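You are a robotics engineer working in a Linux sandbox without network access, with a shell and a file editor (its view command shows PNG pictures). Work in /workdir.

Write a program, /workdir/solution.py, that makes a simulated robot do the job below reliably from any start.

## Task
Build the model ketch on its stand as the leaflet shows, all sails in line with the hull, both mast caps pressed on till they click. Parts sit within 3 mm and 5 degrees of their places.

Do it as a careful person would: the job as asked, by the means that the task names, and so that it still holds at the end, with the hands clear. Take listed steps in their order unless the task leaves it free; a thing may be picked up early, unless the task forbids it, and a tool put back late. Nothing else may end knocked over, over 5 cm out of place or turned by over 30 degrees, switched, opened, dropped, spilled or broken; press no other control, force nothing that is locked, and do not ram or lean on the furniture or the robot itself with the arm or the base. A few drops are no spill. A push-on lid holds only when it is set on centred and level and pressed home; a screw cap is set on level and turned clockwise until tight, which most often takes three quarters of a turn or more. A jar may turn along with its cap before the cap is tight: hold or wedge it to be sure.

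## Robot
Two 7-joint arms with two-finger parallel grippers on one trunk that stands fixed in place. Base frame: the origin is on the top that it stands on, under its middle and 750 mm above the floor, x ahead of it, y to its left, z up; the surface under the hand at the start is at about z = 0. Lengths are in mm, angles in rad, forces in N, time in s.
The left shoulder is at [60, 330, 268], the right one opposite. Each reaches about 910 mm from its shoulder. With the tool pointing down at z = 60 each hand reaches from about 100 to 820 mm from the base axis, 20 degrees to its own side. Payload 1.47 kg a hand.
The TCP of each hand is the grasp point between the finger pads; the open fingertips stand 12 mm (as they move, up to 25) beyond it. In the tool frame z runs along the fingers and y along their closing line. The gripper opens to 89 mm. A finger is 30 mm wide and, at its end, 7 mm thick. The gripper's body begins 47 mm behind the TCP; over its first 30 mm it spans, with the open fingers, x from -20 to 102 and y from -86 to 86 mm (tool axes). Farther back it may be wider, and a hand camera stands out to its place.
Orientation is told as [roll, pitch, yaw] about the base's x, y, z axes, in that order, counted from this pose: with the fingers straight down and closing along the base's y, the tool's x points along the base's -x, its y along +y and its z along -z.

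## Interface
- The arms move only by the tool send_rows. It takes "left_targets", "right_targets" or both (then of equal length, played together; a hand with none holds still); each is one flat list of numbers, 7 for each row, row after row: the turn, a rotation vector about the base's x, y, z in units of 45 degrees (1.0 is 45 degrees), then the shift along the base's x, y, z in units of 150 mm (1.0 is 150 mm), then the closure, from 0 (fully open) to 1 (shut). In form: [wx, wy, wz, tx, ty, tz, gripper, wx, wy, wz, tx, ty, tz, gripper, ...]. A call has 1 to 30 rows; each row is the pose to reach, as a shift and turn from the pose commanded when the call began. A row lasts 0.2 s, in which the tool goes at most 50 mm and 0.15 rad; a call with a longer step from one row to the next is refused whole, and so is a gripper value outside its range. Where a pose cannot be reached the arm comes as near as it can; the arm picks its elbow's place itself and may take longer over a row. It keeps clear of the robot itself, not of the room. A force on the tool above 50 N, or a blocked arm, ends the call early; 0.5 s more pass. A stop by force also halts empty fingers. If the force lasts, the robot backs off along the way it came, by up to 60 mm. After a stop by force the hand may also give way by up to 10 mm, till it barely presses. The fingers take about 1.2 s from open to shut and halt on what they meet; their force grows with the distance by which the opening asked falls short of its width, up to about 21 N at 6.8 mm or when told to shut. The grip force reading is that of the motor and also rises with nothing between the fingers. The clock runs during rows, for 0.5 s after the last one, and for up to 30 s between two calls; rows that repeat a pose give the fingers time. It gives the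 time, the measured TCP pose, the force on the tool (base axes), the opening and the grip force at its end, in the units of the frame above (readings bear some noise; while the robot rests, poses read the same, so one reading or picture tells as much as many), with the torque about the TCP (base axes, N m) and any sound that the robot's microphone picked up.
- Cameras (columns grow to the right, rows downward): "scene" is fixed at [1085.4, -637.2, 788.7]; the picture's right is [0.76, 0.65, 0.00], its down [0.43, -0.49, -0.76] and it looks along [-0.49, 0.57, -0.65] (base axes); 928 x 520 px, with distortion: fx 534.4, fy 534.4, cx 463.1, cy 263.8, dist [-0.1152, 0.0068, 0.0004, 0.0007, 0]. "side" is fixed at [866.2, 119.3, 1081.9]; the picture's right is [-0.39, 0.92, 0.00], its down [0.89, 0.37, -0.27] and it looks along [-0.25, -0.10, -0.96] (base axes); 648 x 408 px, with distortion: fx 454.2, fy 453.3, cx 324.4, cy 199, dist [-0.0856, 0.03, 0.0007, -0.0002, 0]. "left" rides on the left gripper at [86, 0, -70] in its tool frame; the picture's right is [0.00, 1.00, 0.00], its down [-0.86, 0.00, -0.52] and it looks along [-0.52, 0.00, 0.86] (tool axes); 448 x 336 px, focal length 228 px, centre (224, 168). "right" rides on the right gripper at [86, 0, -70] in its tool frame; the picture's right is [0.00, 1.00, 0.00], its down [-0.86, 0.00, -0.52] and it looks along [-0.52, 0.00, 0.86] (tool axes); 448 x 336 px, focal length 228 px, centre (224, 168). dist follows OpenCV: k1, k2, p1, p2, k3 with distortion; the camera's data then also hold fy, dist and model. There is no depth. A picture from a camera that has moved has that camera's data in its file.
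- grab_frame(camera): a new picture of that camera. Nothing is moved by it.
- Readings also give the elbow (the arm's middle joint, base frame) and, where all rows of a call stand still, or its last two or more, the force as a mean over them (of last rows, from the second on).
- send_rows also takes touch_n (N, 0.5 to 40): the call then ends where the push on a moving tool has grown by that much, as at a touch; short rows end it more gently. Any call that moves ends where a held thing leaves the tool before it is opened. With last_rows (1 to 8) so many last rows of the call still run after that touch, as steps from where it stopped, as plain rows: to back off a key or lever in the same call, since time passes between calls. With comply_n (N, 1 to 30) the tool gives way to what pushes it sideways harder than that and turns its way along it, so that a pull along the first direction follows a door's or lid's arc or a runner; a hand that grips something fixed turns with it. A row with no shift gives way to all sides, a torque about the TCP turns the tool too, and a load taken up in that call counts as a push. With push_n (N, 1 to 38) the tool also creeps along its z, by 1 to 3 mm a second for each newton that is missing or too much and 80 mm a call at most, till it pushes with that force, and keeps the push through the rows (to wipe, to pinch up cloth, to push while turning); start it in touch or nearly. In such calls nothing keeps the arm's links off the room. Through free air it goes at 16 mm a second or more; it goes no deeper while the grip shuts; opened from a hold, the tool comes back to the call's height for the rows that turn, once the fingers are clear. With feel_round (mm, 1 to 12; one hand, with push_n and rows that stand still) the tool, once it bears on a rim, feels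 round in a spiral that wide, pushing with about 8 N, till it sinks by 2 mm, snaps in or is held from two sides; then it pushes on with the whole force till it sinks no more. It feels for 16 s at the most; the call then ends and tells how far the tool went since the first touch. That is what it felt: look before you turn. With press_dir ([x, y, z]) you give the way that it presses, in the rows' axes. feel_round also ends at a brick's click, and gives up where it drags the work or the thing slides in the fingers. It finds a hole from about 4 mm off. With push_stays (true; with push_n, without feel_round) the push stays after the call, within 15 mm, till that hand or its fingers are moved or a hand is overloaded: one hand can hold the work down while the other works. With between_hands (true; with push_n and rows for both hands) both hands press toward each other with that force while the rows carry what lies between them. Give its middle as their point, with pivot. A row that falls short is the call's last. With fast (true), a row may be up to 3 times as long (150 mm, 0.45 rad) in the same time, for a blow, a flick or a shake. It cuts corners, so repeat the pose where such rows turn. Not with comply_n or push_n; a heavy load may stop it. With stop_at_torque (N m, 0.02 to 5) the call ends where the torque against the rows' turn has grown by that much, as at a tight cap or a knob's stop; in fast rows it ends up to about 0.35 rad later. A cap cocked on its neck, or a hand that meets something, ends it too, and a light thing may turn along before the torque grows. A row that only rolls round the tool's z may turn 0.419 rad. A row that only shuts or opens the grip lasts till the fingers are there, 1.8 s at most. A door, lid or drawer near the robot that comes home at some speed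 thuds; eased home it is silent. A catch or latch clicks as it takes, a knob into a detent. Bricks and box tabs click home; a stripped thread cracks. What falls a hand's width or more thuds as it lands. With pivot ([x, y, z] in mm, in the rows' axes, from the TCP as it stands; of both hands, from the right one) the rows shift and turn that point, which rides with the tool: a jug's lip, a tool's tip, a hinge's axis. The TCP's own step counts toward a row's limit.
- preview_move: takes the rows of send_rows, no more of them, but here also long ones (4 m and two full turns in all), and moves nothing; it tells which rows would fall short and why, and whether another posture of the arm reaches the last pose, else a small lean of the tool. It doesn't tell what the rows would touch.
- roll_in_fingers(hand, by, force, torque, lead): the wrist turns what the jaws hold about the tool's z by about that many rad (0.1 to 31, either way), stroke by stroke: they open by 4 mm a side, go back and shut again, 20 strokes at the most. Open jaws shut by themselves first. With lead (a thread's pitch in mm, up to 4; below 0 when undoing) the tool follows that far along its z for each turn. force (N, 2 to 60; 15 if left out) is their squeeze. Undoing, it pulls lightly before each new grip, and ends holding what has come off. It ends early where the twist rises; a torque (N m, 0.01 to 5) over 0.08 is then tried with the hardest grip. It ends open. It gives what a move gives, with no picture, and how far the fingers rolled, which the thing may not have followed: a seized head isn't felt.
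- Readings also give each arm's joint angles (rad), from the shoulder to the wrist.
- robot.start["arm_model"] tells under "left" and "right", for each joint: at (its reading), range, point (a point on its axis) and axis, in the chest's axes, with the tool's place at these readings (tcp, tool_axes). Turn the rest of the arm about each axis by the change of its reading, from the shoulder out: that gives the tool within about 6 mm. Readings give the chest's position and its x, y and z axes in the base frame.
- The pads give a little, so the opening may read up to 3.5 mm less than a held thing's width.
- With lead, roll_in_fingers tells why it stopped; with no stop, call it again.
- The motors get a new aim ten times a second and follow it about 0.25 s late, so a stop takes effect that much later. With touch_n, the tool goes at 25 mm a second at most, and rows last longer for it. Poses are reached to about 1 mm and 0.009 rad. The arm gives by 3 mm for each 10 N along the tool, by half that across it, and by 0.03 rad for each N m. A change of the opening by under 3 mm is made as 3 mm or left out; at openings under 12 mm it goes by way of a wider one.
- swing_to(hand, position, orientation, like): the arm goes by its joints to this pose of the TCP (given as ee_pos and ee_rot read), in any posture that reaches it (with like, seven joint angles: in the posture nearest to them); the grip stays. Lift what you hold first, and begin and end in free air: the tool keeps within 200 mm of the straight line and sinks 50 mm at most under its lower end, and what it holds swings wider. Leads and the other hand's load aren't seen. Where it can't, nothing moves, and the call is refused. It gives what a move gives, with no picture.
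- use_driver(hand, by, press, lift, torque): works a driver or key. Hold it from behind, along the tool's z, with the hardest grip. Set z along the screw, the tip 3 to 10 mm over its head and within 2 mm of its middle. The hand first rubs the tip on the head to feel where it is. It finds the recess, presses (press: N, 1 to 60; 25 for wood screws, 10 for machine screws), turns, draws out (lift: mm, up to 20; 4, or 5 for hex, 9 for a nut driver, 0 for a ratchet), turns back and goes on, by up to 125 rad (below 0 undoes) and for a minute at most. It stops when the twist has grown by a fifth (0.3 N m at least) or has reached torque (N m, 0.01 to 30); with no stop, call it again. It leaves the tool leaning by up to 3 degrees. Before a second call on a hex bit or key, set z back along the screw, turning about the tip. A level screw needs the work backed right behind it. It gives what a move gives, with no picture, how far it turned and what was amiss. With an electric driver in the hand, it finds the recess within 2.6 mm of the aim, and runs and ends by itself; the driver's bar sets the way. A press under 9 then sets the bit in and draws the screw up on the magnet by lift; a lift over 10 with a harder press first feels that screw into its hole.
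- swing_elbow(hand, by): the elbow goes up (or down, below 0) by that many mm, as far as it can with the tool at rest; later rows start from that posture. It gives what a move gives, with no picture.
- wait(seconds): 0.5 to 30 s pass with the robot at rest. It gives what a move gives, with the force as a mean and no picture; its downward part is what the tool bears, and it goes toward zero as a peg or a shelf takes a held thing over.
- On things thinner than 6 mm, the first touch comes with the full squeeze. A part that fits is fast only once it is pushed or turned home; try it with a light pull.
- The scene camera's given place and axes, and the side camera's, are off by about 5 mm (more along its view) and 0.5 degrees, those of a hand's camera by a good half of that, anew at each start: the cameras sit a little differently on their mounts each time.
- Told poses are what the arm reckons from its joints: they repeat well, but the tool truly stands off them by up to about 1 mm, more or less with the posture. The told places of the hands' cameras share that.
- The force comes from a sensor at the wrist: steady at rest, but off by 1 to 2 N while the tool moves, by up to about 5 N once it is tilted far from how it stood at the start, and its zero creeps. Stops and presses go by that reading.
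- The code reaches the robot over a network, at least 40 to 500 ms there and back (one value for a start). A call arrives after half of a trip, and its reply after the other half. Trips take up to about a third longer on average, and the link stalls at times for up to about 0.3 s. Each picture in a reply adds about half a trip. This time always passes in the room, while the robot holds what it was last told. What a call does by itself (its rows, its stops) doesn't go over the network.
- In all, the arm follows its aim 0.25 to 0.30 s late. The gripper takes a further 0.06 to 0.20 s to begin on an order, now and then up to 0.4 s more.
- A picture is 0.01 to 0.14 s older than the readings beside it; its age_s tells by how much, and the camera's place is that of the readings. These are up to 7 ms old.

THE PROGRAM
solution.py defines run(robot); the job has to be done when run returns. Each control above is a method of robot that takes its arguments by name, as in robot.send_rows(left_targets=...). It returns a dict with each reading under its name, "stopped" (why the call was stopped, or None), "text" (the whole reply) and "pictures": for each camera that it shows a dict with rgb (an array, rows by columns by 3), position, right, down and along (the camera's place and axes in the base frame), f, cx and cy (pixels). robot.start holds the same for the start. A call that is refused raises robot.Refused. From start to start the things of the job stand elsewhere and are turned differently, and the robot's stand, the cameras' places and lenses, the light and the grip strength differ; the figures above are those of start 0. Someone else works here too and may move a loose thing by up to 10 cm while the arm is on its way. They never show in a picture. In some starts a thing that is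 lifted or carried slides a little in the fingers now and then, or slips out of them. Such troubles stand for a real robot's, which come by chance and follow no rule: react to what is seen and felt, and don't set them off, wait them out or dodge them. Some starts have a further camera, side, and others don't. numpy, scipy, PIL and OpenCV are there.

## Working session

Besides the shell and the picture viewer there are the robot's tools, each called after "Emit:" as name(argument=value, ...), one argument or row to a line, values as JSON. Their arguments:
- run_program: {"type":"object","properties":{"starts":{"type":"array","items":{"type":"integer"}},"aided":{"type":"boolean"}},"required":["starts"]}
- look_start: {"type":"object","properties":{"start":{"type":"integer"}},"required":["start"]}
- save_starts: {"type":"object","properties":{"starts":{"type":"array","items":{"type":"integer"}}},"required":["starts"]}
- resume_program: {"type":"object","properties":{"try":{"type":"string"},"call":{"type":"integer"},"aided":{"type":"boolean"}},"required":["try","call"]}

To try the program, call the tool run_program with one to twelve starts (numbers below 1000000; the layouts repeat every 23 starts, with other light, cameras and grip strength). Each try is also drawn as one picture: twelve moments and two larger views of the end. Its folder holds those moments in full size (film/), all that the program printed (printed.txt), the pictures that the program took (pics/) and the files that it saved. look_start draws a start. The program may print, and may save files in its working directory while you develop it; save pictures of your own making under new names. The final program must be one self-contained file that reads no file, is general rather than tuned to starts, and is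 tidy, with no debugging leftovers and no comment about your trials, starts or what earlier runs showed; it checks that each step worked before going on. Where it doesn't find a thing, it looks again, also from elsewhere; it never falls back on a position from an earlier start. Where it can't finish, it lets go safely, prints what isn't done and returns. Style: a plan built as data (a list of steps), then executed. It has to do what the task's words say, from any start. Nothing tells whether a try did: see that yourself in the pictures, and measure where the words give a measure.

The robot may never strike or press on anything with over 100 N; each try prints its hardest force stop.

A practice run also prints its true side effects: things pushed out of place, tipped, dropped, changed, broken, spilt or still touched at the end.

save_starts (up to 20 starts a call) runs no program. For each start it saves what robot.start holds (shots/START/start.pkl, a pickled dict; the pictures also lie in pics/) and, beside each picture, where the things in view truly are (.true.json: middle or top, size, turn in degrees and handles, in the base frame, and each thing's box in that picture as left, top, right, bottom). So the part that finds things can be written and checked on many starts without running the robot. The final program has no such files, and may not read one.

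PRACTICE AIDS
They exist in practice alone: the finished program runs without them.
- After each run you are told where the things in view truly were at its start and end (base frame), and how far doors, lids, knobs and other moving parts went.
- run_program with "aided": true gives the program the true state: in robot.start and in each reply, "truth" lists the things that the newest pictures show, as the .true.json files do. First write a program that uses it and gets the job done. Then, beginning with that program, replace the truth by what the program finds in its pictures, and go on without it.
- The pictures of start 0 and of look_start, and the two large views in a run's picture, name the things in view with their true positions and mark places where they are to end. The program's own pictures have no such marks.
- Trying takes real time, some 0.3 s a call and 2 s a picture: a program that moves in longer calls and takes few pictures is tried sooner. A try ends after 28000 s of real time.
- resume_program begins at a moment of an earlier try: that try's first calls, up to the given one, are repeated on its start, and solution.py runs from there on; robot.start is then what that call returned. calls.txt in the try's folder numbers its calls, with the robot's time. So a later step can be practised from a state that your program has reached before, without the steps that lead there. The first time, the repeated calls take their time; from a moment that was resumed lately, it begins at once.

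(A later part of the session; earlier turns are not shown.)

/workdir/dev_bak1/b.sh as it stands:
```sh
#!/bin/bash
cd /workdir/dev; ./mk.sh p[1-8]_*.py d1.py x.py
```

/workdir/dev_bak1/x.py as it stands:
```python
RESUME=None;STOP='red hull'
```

```bash
cd /workdir; ls; wc -l dev/p*.py dev/d1.py dev/x.py; cat dev/b.sh
```

```text
__pycache__
all_truth.txt
dev
dev_bak1
dev_bak2
pics
runs
shots
solution.py
start0
v
   235 dev/p1_core.py
   190 dev/p2_parts.py
   175 dev/p3_view.py
   110 dev/p4_fit.py
   154 dev/p5_arm.py
   351 dev/p6_plan.py
   217 dev/p7_find.py
   374 dev/p8_job.py
   404 dev/p9_do.py
    66 dev/d1.py
     1 dev/x.py
  2277 total
#!/bin/bash
cd /workdir/dev; ./mk.sh p[1-9]_*.py d1.py x.py
```

```bash
cd /workdir/dev; cat p1_core.py p2_parts.py
```

```text
"""Builds the model ketch on its stand, step by step as the leaflet shows."""
import itertools
import operator
from contextlib import suppress
from dataclasses import dataclass, field
from functools import cache, cached_property

import cv2
import numpy as np
from scipy.spatial import ConvexHull, cKDTree
from scipy.spatial.transform import Rotation

# ---------------------------------------------------------------- frames (mm, 4 x 4 poses)

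EX, EY, EZ = np.eye(3)
TOOL_DOWN = np.diag([-1.0, 1.0, -1.0, 1.0])
FAR = 20.0  # clearances are not told apart beyond this


def unit(v):
    v = np.asarray(v, float)
    return v / np.maximum(np.linalg.norm(v, axis=-1, keepdims=True), 1e-12)


def shift(x=0.0, y=0.0, z=0.0):
    pose = np.eye(4)
    pose[:3, 3] = x, y, z
    return pose


def turn(axis, degrees=None):
    """A turn about an axis; without degrees, the axis is a rotation vector in rad."""
    vector = np.asarray(axis, float) if degrees is None else unit(axis) * np.radians(degrees)
    pose = np.eye(4)
    pose[:3, :3] = cv2.Rodrigues(vector)[0]
    return pose


def twist(d):
    """The pose for a shift (mm) and a rotation vector (degrees)."""
    return shift(*d[:3]) @ turn(np.radians(d[3:6]))


def inv(pose):
    out = np.eye(4)
    out[:3, :3] = pose[:3, :3].T
    out[:3, 3] = -pose[:3, :3].T @ pose[:3, 3]
    return out


def apply(pose, points):
    return np.asarray(points, float) @ pose[:3, :3].T + pose[:3, 3]


def rotvec(pose):
    return Rotation.from_matrix(pose[:3, :3]).as_rotvec()


def gap(a, b):
    """How far two poses are apart: mm and degrees."""
    return np.linalg.norm(a[:3, 3] - b[:3, 3]), np.degrees(np.linalg.norm(rotvec(inv(a) @ b)))


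def angle(u, v):
    return np.degrees(np.arccos(np.clip(unit(u) @ unit(v), -1, 1)))


def between(a, b, s):
    pose = turn(rotvec(b @ inv(a)) * s) @ a
    pose[:3, 3] = a[:3, 3] + (b[:3, 3] - a[:3, 3]) * s
    return pose


def align(u, v):
    """The least turn that takes direction u to direction v."""
    axis = np.cross(unit(u), unit(v))
    if np.linalg.norm(axis) < 1e-6:
        axis = np.cross(u, EX if abs(unit(u)[0]) < 0.9 else EY)
    return turn(axis, angle(u, v))


def about(point, rotation):
    return shift(*point) @ rotation @ shift(*-np.asarray(point, float))


def heading(pose):
    return np.degrees(np.arctan2(pose[1, 0], pose[0, 0]))


# ---------------------------------------------------------------- shapes

class Solid:
    """A convex body lofted through rings of corners. A flat one (one ring) is a mere outline."""

    def __init__(self, rings, colour=None, drawn=True, creased=True):
        rings = np.asarray(rings, float)
        self.colour, self.drawn = colour, drawn
        self.corners = rings.reshape(-1, 3)
        count, size = rings.shape[:2]
        ring, step = np.arange(size), (np.arange(size) + 1) % size
        ends = [unit(np.cross(r - r.mean(0), r[step] - r.mean(0)).sum(0)) for r in (rings[0], rings[-1])]
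        if count == 1:
            self.planes = None
            self.edges = np.c_[ring, step]
            self.normals = np.tile(ends[0], (size, 2, 1))
            self.sharp = np.ones(size, bool)
            return
        hand = np.sign(ends[0] @ (rings[-1].mean(0) - rings[0].mean(0)))
        sides = hand * unit(np.cross(rings[1:, step] - rings[:-1], rings[1:] - rings[:-1, step]))
        bands = np.concatenate([np.tile(-hand * ends[0], (1, size, 1)), sides, np.tile(hand * ends[1], (1, size, 1))])
        edges = [np.c_[ring, step] + k * size for k in range(count)]
        normals = [np.stack([bands[k], bands[k + 1]], 1) for k in range(count)]
        edges += [np.c_[ring, ring + size] + k * size for k in range(count - 1)]
        normals += [np.stack([sides[k], sides[k, ring - 1]], 1) for k in range(count - 1)]
        self.edges, self.normals = np.concatenate(edges), np.concatenate(normals)
        self.sharp = creased & ((self.normals[:, 0] * self.normals[:, 1]).sum(1) < 0.6)
        self.planes = np.unique(ConvexHull(self.corners).equations.round(4), axis=0)
        self.middle = (self.corners.min(0) + self.corners.max(0)) / 2
        self.radius = np.linalg.norm(self.corners - self.middle, axis=1).max()

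    def depth(self, points):
        """How far points lie inside (below 0: at least so far outside)."""
        return -(points @ self.planes[:, :3].T + self.planes[:, 3]).max(1)

    def hides(self, eye, points, slack):
        """Which of the points this body hides from the eye."""
        rays = points - eye
        along = np.clip(rays @ (self.middle - eye) / (rays * rays).sum(1), 0, 1)
        near = np.flatnonzero(np.linalg.norm(eye + rays * along[:, None] - self.middle, axis=1) < self.radius + 3)
        hidden = np.zeros(len(points), bool)
        if len(near):
            rate = rays[near] @ self.planes[:, :3].T
            rate[rate == 0] = 1e-9
            cut = -(self.planes[:, :3] @ eye + self.planes[:, 3] + slack) / rate
            enter = np.where(rate < 0, cut, 0).max(1)
            hidden[near] = enter < np.where(rate > 0, cut, 1).min(1).clip(max=1)
        return hidden


def rectangle(x0, x1, y0, y1, z):
    return [(x0, y0, z), (x1, y0, z), (x1, y1, z), (x0, y1, z)]


def circle(x, y, z, radius, corners=20):
    a = np.linspace(0, 2 * np.pi, corners, endpoint=False)
    radius = radius * 2 / (1 + np.cos(np.pi / corners))
    return np.c_[x + radius * np.cos(a), y + radius * np.sin(a), np.full(corners, z)]


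def box(x0, x1, half, z0, z1, colour, y=0.0, **more):
    return Solid([rectangle(x0, x1, y - half, y + half, z) for z in (z0, z1)], colour, **more)


def lathe(x, profile, colour, y=0.0, pose=np.eye(4), **more):
    """A round body from pairs of height and radius."""
    return Solid([apply(pose, circle(x, y, z, r)) for z, r in profile], colour, **more)


def plate(outline, half, colour, **more):
    """A plate in the plane y = 0 from pairs of x and z."""
    return Solid([[(x, y, z) for x, z in outline] for y in (-half, half)], colour, **more)


def mark(outline):
    return Solid([outline])


class Shape:
    """A rigid thing made of solids, with sample points on its edges and on its skin."""

    def __init__(self, *solids, spacing=2.0):
        self.solids, self.spacing = [s for s in solids if s.planes is not None], spacing
        self.planes = np.concatenate([s.planes for s in self.solids])
        self.first_planes = np.cumsum([0] + [len(s.planes) for s in self.solids[:-1]])
        self.corners = np.concatenate([s.corners for s in solids])
        low, high = self.corners.min(0), self.corners.max(0)
        self.middle, self.size = (low + high) / 2, high - low
        self.radius = np.linalg.norm(self.corners - self.middle, axis=1).max()
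        starts = np.cumsum([0] + [len(s.corners) for s in solids])
        drawn = [(s, start) for s, start in zip(solids, starts) if s.drawn]
        edges = np.concatenate([s.edges + start for s, start in drawn])
        spans = self.corners[edges[:, 1]] - self.corners[edges[:, 0]]
        lengths = np.linalg.norm(spans, axis=1)
        counts = np.where(lengths > 0.3, np.maximum(1, np.round(lengths / spacing)), 0).astype(int)
        owner = np.repeat(np.arange(len(edges)), counts)
        self.ends = edges[owner]
        self.share = np.concatenate([(np.arange(n) + 0.5) / max(n, 1) for n in counts])[:, None]
        self.points = self.corners[self.ends[:, 0]] + spans[owner] * self.share
        self.tangents = unit(spans)[owner]
        self.lengths = (lengths / np.maximum(counts, 1))[owner]
        self.normals = np.concatenate([s.normals for s, _ in drawn])[owner]
        self.sharp = np.concatenate([s.sharp for s, _ in drawn])[owner]

    @cached_property
    def centroid(self):
        cones = [(s.corners[ConvexHull(s.corners).simplices], s.middle) for s in self.solids]
        return np.average(np.concatenate([(bases.sum(1) + tip) / 4 for bases, tip in cones]), 0,
                          np.concatenate([np.abs(np.linalg.det(bases - tip)) for bases, tip in cones]))

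    @cached_property
    def skin(self):
        """Points all over the surface, and the solid that each belongs to."""
        pitch, points, owners = 1.5 * self.spacing, [], []
        for k, solid in enumerate(self.solids):
            found = [solid.corners]
            for triangle in solid.corners[ConvexHull(solid.corners).simplices]:
                n = int(np.ptp(triangle, axis=0).max() / pitch * 1.5) + 1
                i, j = np.triu_indices(n + 1)
                found.append(np.c_[i, j - i, n - j] @ triangle / n)
            found = np.concatenate(found)
            found = found[np.unique(np.floor(found / pitch), axis=0, return_index=True)[1]]
            points.append(found)
            owners.append(np.full(len(found), k))
        return np.concatenate(points), np.concatenate(owners)

    def distance(self, points):
        """How near the nearest of the points comes to the shape (below 0: inside)."""
        points = points[(np.abs(points - self.middle) < self.size / 2 + FAR).all(1)]
        if not len(points):
            return FAR
        heights = self.planes[:, :3] @ points.T + self.planes[:, 3:]
        return min(FAR, np.maximum.reduceat(heights, self.first_planes).min())

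    def hides(self, eye, points, slack):
        hidden = np.zeros(len(points), bool)
        for solid in self.solids:
            rest = np.flatnonzero(~hidden)
            hidden[rest] = solid.hides(eye, points[rest], slack)
        return hidden

    def outline(self, eye):
        """The edge samples that an eye at this place (in the shape's frame) sees."""
        facing = np.einsum("nij,nj->ni", self.normals, eye - self.points) > 0
        index = np.flatnonzero((facing[:, 0] != facing[:, 1]) | (self.sharp & facing[:, 0]))
        return index[~self.hides(eye, self.points[index], 0.12)]


# ---------------------------------------------------------------- the hand

def finger_tip(opening):
    """How far the fingertips stand beyond the TCP."""
    return np.sqrt(55.0 ** 2 - (opening / 2 - 8.9) ** 2) - 30.0


def finger_poses(opening):
    return [turn(EZ, a) @ shift(0, opening / 2, finger_tip(opening)) for a in (0, 180)]


PAD = [(-13, -1.7), (13, -1.7), (14.3, -3), (14.3, -36), (13, -37.2), (-13, -37.2), (-14.3, -36), (-14.3, -3)]
FINGER = Shape(Solid([[(x, y, z) for x, z in PAD] for y in (0.1, 2.1)], creased=False),
               box(-15.4, 15.4, 2.5, -39, -1.9, None, 4.6, creased=False), box(-7.9, 7.9, 3.4, -48, -11.9, None, 10.5, creased=False),
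               Solid([[(x, y, z) for y, z in ((4, -40), (14, -37), (51, -59), (43, -85), (0, -85))] for x in (-18, 18)],
                     drawn=False))
FINGER_BULK = Shape(box(-15.5, 15.5, 3.5, -45, 0, None, 3.5), *FINGER.solids[2:])
PALM = Shape(Solid([rectangle(-24, 24, -50, 50, -45), rectangle(-38, 38, -50, 50, -150)]),
             lathe(0, [(-292, 38), (-150, 38)], None), box(-53, -26, 17, -114, -76, None), box(-10, 10, 10, -177, -155, None, -46),
             plate([(72, -80), (94, -60), (108, -84), (86, -101)], 15, None),
             plate([(36, -115), (78, -86), (86, -96), (36, -128)], 6, None), spacing=20)


# ---------------------------------------------------------------- the kit (x to the bow, z up, as built)

@dataclass
class Pinch:
    """Where the pads may bear on a part, and how wide it is there."""
    point: tuple
    width: float
    across: tuple = (0, 1, 0)
    cost: float = 0.0


@dataclass(eq=False)
class Kind:
    """What is known of a part."""
    shape: Shape
    pinches: list = ()
    symmetry: int = 1  # how many turns about its z leave it the same
    entry: float = 0.0  # how far it travels from first meeting its seat till it is home
    way: tuple = (0, 0, -1)  # the direction of that travel
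    berth: tuple = (0, 0, 0)  # by how much it is kept to one side till that travel begins
    holder: np.ndarray = None  # its pose in the tray's holder, if it comes in one
    draw: float = 0.0  # how far it has to be drawn up to be clear of that holder
    skews: tuple = (0,)  # by how many degrees the jaws may sit askew on it
    firm: float = 2.5  # the push (N) at which it counts as stopped
    snap: float = 0.0  # the last of its travel, for which it has to be pressed
    play: float = 4.5  # the degrees by which it may seem turned in its seat
    pivot: tuple = None  # the point about which it can lean or turn in its seat
    sheet: tuple = None  # where it is held to trim it, if it turns freely about its z
    rests: tuple = ()  # the sides that it may lie on, if not all that it can be told apart

    @property
    def large(self):
        return self.shape.radius > 40

    @property
    def swivels(self):
        return self.sheet is not None


def waterline(stern, bow, beam, transom, stem, z):
    u = np.linspace(-1, 1, 21)
    half = np.where(u < 0, beam - (beam - transom) * np.abs(u) ** 2.25, beam - (beam - stem) * np.abs(u) ** 2.6)
    side = np.c_[np.interp(u, (-1, 1), (stern, bow)), -half, np.full(21, z)]
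    return np.r_[side, side[::-1] * (1, -1, 1)]


def lens(length, width, z):
    u = np.linspace(-1, 1, 13)
    side = np.c_[u * length, -0.3 - width * (1 - np.abs(u) ** 2.28), np.full(13, z)]
    return np.r_[side, side[::-1] * (1, -1, 1)]


def mast(height):
    shape = Shape(lathe(0, [(0, 1.7), (4, 3.85), (height - 24, 3.85)], "orange"),
                  lathe(0, [(height - 24, 3.85), (height - 4, 3.85), (height, 1.7)], "white"))
    return shape, [Pinch((0, 0, height - 20), 7.7), Pinch((0, 0, height - 50), 7.7, cost=0.5)]


def spar(start, end, radius):
    start, end = (np.array([x, 0, z]) for x, z in (start, end))
    return lathe(0, [(0, radius), (np.linalg.norm(end - start), radius)], "orange", pose=shift(*start) @ align(EZ, end - start))


def sail(height, sheet, colour):
    spars = [spar(*sheet[:2], 1.9), spar(*sheet[2:], 2.4)] if len(sheet) == 4 else []
    shape = Shape(lathe(0, [(0, 6.8), (height, 6.8)], colour), mark(circle(0, 0, height, 4.3)), mark(circle(0, 0, 0, 4.3)[::-1]),
                  plate(sheet, 1.6, colour), *spars)
    lying = Pinch((0, 0, 4), 13.6, EX, 3) if spars else Pinch((0, 0, height / 2), height, EZ, 3)
    faces = [Pinch((x * share, 0, z + (1 - share) * (height / 2 - z)), 3.2, cost=4) for x, z in sheet[1:-1] for share in (0.6, 0.8)]
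    return shape, [Pinch((0, 0, height - 12), 13.6), Pinch((0, 0, height - 30), 13.6, cost=0.3), lying, *faces]


def hollow(x, y):
    return mark(rectangle(-x, x, -y, y, 0)[::-1])


def hull_pinches(z, width):
    return [Pinch((x, 0, z), width, cost=abs(x) / 30) for x in (0, -30, 25)]


ROUND = 24
LYING = turn(EY, 90)
RED_TOP = (-142, 154, 27, 11.9, 0.4)
RED_HULL = Shape(
    Solid([waterline(-125, 115, 9, 4, 0.4, 0), waterline(-137, 148, 23.5, 10, 0.4, 15), waterline(*RED_TOP, 25)],
          "red", drawn=False),
    mark(waterline(*RED_TOP, 25)), *[lathe(x, [(25, 4), (33.6, 4), (35, 2.5)], "brass") for x in (-70, 60)], spacing=3)
BLUE_HULL = Shape(
    Solid([waterline(*RED_TOP, -22), waterline(-155.3, 163.6, 29.2, 16.9, 2.2, 0)], "deck"),
    box(-148.5, -137.5, 5.5, 0, 12.5, "brass"), mark(rectangle(-147.3, -138.7, -4.3, 4.3, 12.5)),
    *[lathe(x, [(0, 7.8), (24, 7.8)], "brass") for x in (-95, 50)], *[mark(circle(x, 0, 24, 5.5)) for x in (-95, 50)],
    box(-76, -48, 11, 0, 4, "teak"), lathe(-29, [(0, 2.9), (8.4, 2.9)], "teak"), box(1, 25, 5, 0, 4, "teak"),
    box(69, 83, 7, 0, 4, "teak"), box(93.4, 112.6, 4.1, 0, 15.4, "brass"), box(116, 120, 6, 0, 10.3, "brass"),
    box(128, 152, 6.5, 0, 10.4, "brass"), spacing=2.5)
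RUDDER = Shape(
    box(-3, 3, 3, 0, 14.6, "orange"), box(-25.4, 7.7, 5.8, 14.6, 26, "white"),
    lathe(0, [(7.7, 2.1), (30.6, 2.1)], "orange", pose=shift(z=23.1) @ LYING),
    plate([(-23, 14.6), (-34.7, -24.2), (-32.8, -41), (-11.7, -41), (-11.7, 14.6)], 2, "tan"))
BOWSPRIT = Shape(
    Solid([apply(LYING, rectangle(-w, w, -w, w, z)) for z, w in ((0, 2.7), (2, 4), (61, 4))], "orange"),
    lathe(0, [(61, 3.8), (79, 3)], "orange", pose=LYING), lathe(0, [(79, 3), (94.5, 2.5)], "white", pose=LYING))
CABIN = Shape(box(-18.3, 18.3, 15.4, 0, 19.4, "teak"), lathe(0, [(19.4, 3.2), (28, 3.2)], "brass"), hollow(14.8, 11.8))
HATCH = Shape(Solid([rectangle(-w, w, -w, w, z) for z, w in ((0, 10.9), (11.8, 10.9), (14, 9.8))], "green"), hollow(7.8, 7.8))
DINGHY = Shape(Solid([lens(26.8, 11.3, 0), lens(26.3, 11.4, 7.8), lens(23.7, 8.25, 13.5), lens(20.5, 0.4, 17.3)], "yellow"),
               hollow(12.8, 5.8))
CASK = Shape(lathe(0, [(0, 7.8), (6, 8), (14, 8), (19.9, 7.15)], "oak"), mark(circle(0, 0, 0, 3.7)[::-1]))
BUOY = Shape(lathe(0, [(4.2 * (1 - np.cos(a)), 7.7 + 4.2 * np.sin(a)) for a in np.linspace(0, np.pi, 7)], "buoy"),
             mark(circle(0, 0, 5, 3.7)))
DOME, DOME_RADIUS = (0, 0, 11.5), 7.45
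CAP = Shape(lathe(0, [(0, DOME_RADIUS), *[(DOME[2] + DOME_RADIUS * np.sin(a), DOME_RADIUS * np.cos(a)) for a in np.radians((0, 27, 54, 78))]], "brass"),
            mark(circle(0, 0, 0, 5.8)[::-1]))
FORESAIL = Shape(box(-8, 8, 1.5, 0, 21, "canvas"), plate([(-39.4, 23), (99.5, 17), (-39.3, 151.1)], 1.5, "canvas"))

KINDS = {
    "red hull": Kind(RED_HULL, hull_pinches(22, 54), entry=12, skews=(0, -8, 8, -16, 16, -24, 24)),
    "blue hull": Kind(BLUE_HULL, hull_pinches(-3, 57.8), entry=10, skews=(0, -8, 8, -16, 16, -24, 24)),
    "rudder": Kind(RUDDER, [Pinch((-8, 0, 21), 11.8), Pinch((-22.9, 0, -28), 22.6, EX, 3), Pinch((24, 0, 23.1), 4.2, cost=6),
                            Pinch((-21, 0, -20), 4, cost=6)], entry=12.5, berth=(-7, 0, 0),
                   holder=shift(-335, -100, 45), draw=15, firm=0.9),
    "bowsprit": Kind(BOWSPRIT, [Pinch((54, 0, 1), 8)], entry=32, way=(-1, 0, 0), holder=shift(277, -100, 14), rests=(-EZ,)),
    "cask": Kind(CASK, [Pinch((0, 0, 12), 16.1), Pinch((0, 0, 16), 16.1, cost=1), Pinch((0, 0, 10), 20, EZ, 2)], ROUND, entry=8.4),
    "cabin": Kind(CABIN, [Pinch((0, 0, 11), 30.8), Pinch((0, 0, 11), 36.6, EX, 1)], 2, entry=5),
    "dinghy": Kind(DINGHY, [Pinch((0, 0, 7), 23.8), Pinch((0, 0, 6), 53, EX, 2)], 2, entry=5),
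    "hatch": Kind(HATCH, [Pinch((0, 0, 8), 22.1)], 4, entry=5),
    "lifebuoy": Kind(BUOY, [Pinch((0, 0, 4.2), 23.8)], ROUND, entry=9, play=12, rests=(-EZ,)),
    "short mast": Kind(*mast(120), ROUND, entry=24, holder=shift(-380, -25, 0), draw=24, pivot=(0, 0, 12)),
    "long mast": Kind(*mast(196), ROUND, entry=24, holder=shift(410, -25, 0), draw=24, pivot=(0, 0, 12)),
    "small sail": Kind(*sail(80, [(-6, 12.7), (-83.1, 14), (-56.5, 104.6), (-6, 77.4)], "tan"), entry=96,
                       holder=shift(-245, 5, 0), draw=80, pivot=(0, 0, 40), sheet=(-52, 0, 92)),
    "large sail": Kind(*sail(94, [(-6, 13.5), (-127, 16), (-89.8, 130.3), (-6, 90.8)], "tan"), entry=172,
                       holder=shift(-220, 90, 0), draw=94, pivot=(0, 0, 40), sheet=(-78, 0, 118)),
    "topsail": Kind(*sail(63, [(-6, 3.3), (-84.1, 41), (-6, 62)], "canvas"), entry=78,
                    holder=shift(410, 90, 0), draw=63, pivot=(0, 0, 40), sheet=(-70, 0, 34)),
    "foresail": Kind(FORESAIL, [*[Pinch((x, 0, z), 3) for x, z in ((15, 80), (35, 60), (-5, 100))], Pinch((70, 0, 30), 3, cost=4),
                                *[Pinch((0, y, 7), 16, EX, 3) for y in (-1.5, 1.5)]], entry=16,
                     holder=shift(270, 10, 0), draw=16),
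    "mizzen cap": Kind(CAP, [Pinch((0, 0, 7), 15.1), Pinch((0, 0, 9.5), 19, EZ, 4)], ROUND, entry=12, snap=2.5, play=12),
}
KINDS["main cap"] = KINDS["mizzen cap"]

TINTS = {  # brightness, redness and yellowness, as logarithms and counted from the board's grey
    "red hull": (-0.2, 0.7, 0.4), "blue hull": (-0.16, 0.19, 0.38), "rudder": (-0.1, 0.2, 0.22), "bowsprit": (-0.18, 0.32, 0.64),
    "cask": (-0.34, 0.22, 0.37), "cabin": (-0.3, 0.19, 0.17), "dinghy": (-0.15, 0.18, 1.02), "hatch": (-0.42, -0.42, 0.04),
    "lifebuoy": (-0.13, 0.42, 0.42), "short mast": (-0.15, 0.28, 0.55), "long mast": (-0.15, 0.28, 0.6),
    "small sail": (-0.65, 0.55, 0.68), "large sail": (-0.65, 0.55, 0.68), "topsail": (0, 0.07, 0.17), "foresail": (0, 0.07, 0.17),
    "main cap": (-0.42, 0.2, 0.7),
}
for name, tint in TINTS.items():
    KINDS[name].tint = np.array(tint)

BOARD_HEIGHT = 11.0
BOARD = Shape(box(-405, 435, 170, -BOARD_HEIGHT, 0, "grey", -50), spacing=8)
STAND = Shape(box(-99.5, 99.5, 39.6, 0, 17.3, "slate"),
              *[lathe(x, [(17.3, 9.6), (30, 7.7)], "brass") for x in (-45, 45)],
              *[lathe(x, [(30, 3.4), (40.5, 3.4), (42, 2.2)], "brass") for x in (-45, 45)], spacing=3)
TRAY = Shape(*BOARD.solids, *STAND.solids, spacing=6)
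HOLDERS = Shape(
    *[lathe(x, [(0, 13), (24, 13)], "teak", -25) for x in (-380, 410)], box(-342.8, -327.2, 7.6, 0, 57, "teak", -100),
    box(256.7, 283.3, 7.4, 0, 16, "teak", 10), *[box(x - 3, x + 3, 11, 0, 10, "teak", -100) for x in (291, 335)],
    *[lathe(x, [(0, 3.8), (height, 3.8)], "teak", y, drawn=False)
      for x, y, height in ((-245, 5, 60), (-220, 90, 60), (410, 90, 50))])
LEANING = turn(EY, 63.2)
LEAFLET = Shape(Solid([apply(LEANING, rectangle(-303, 0, -210.4, 210.4, z)) for z in (-3, 0)], "white"),
                *[mark(apply(LEANING, rectangle(-98.5 - 87.6 * row, -10.9 - 87.6 * row, 100 * column, 100 * column + 100, 0.1)))
                  for row in range(3) for column in range(-2, 2) if (row + column) % 2], spacing=8)
```

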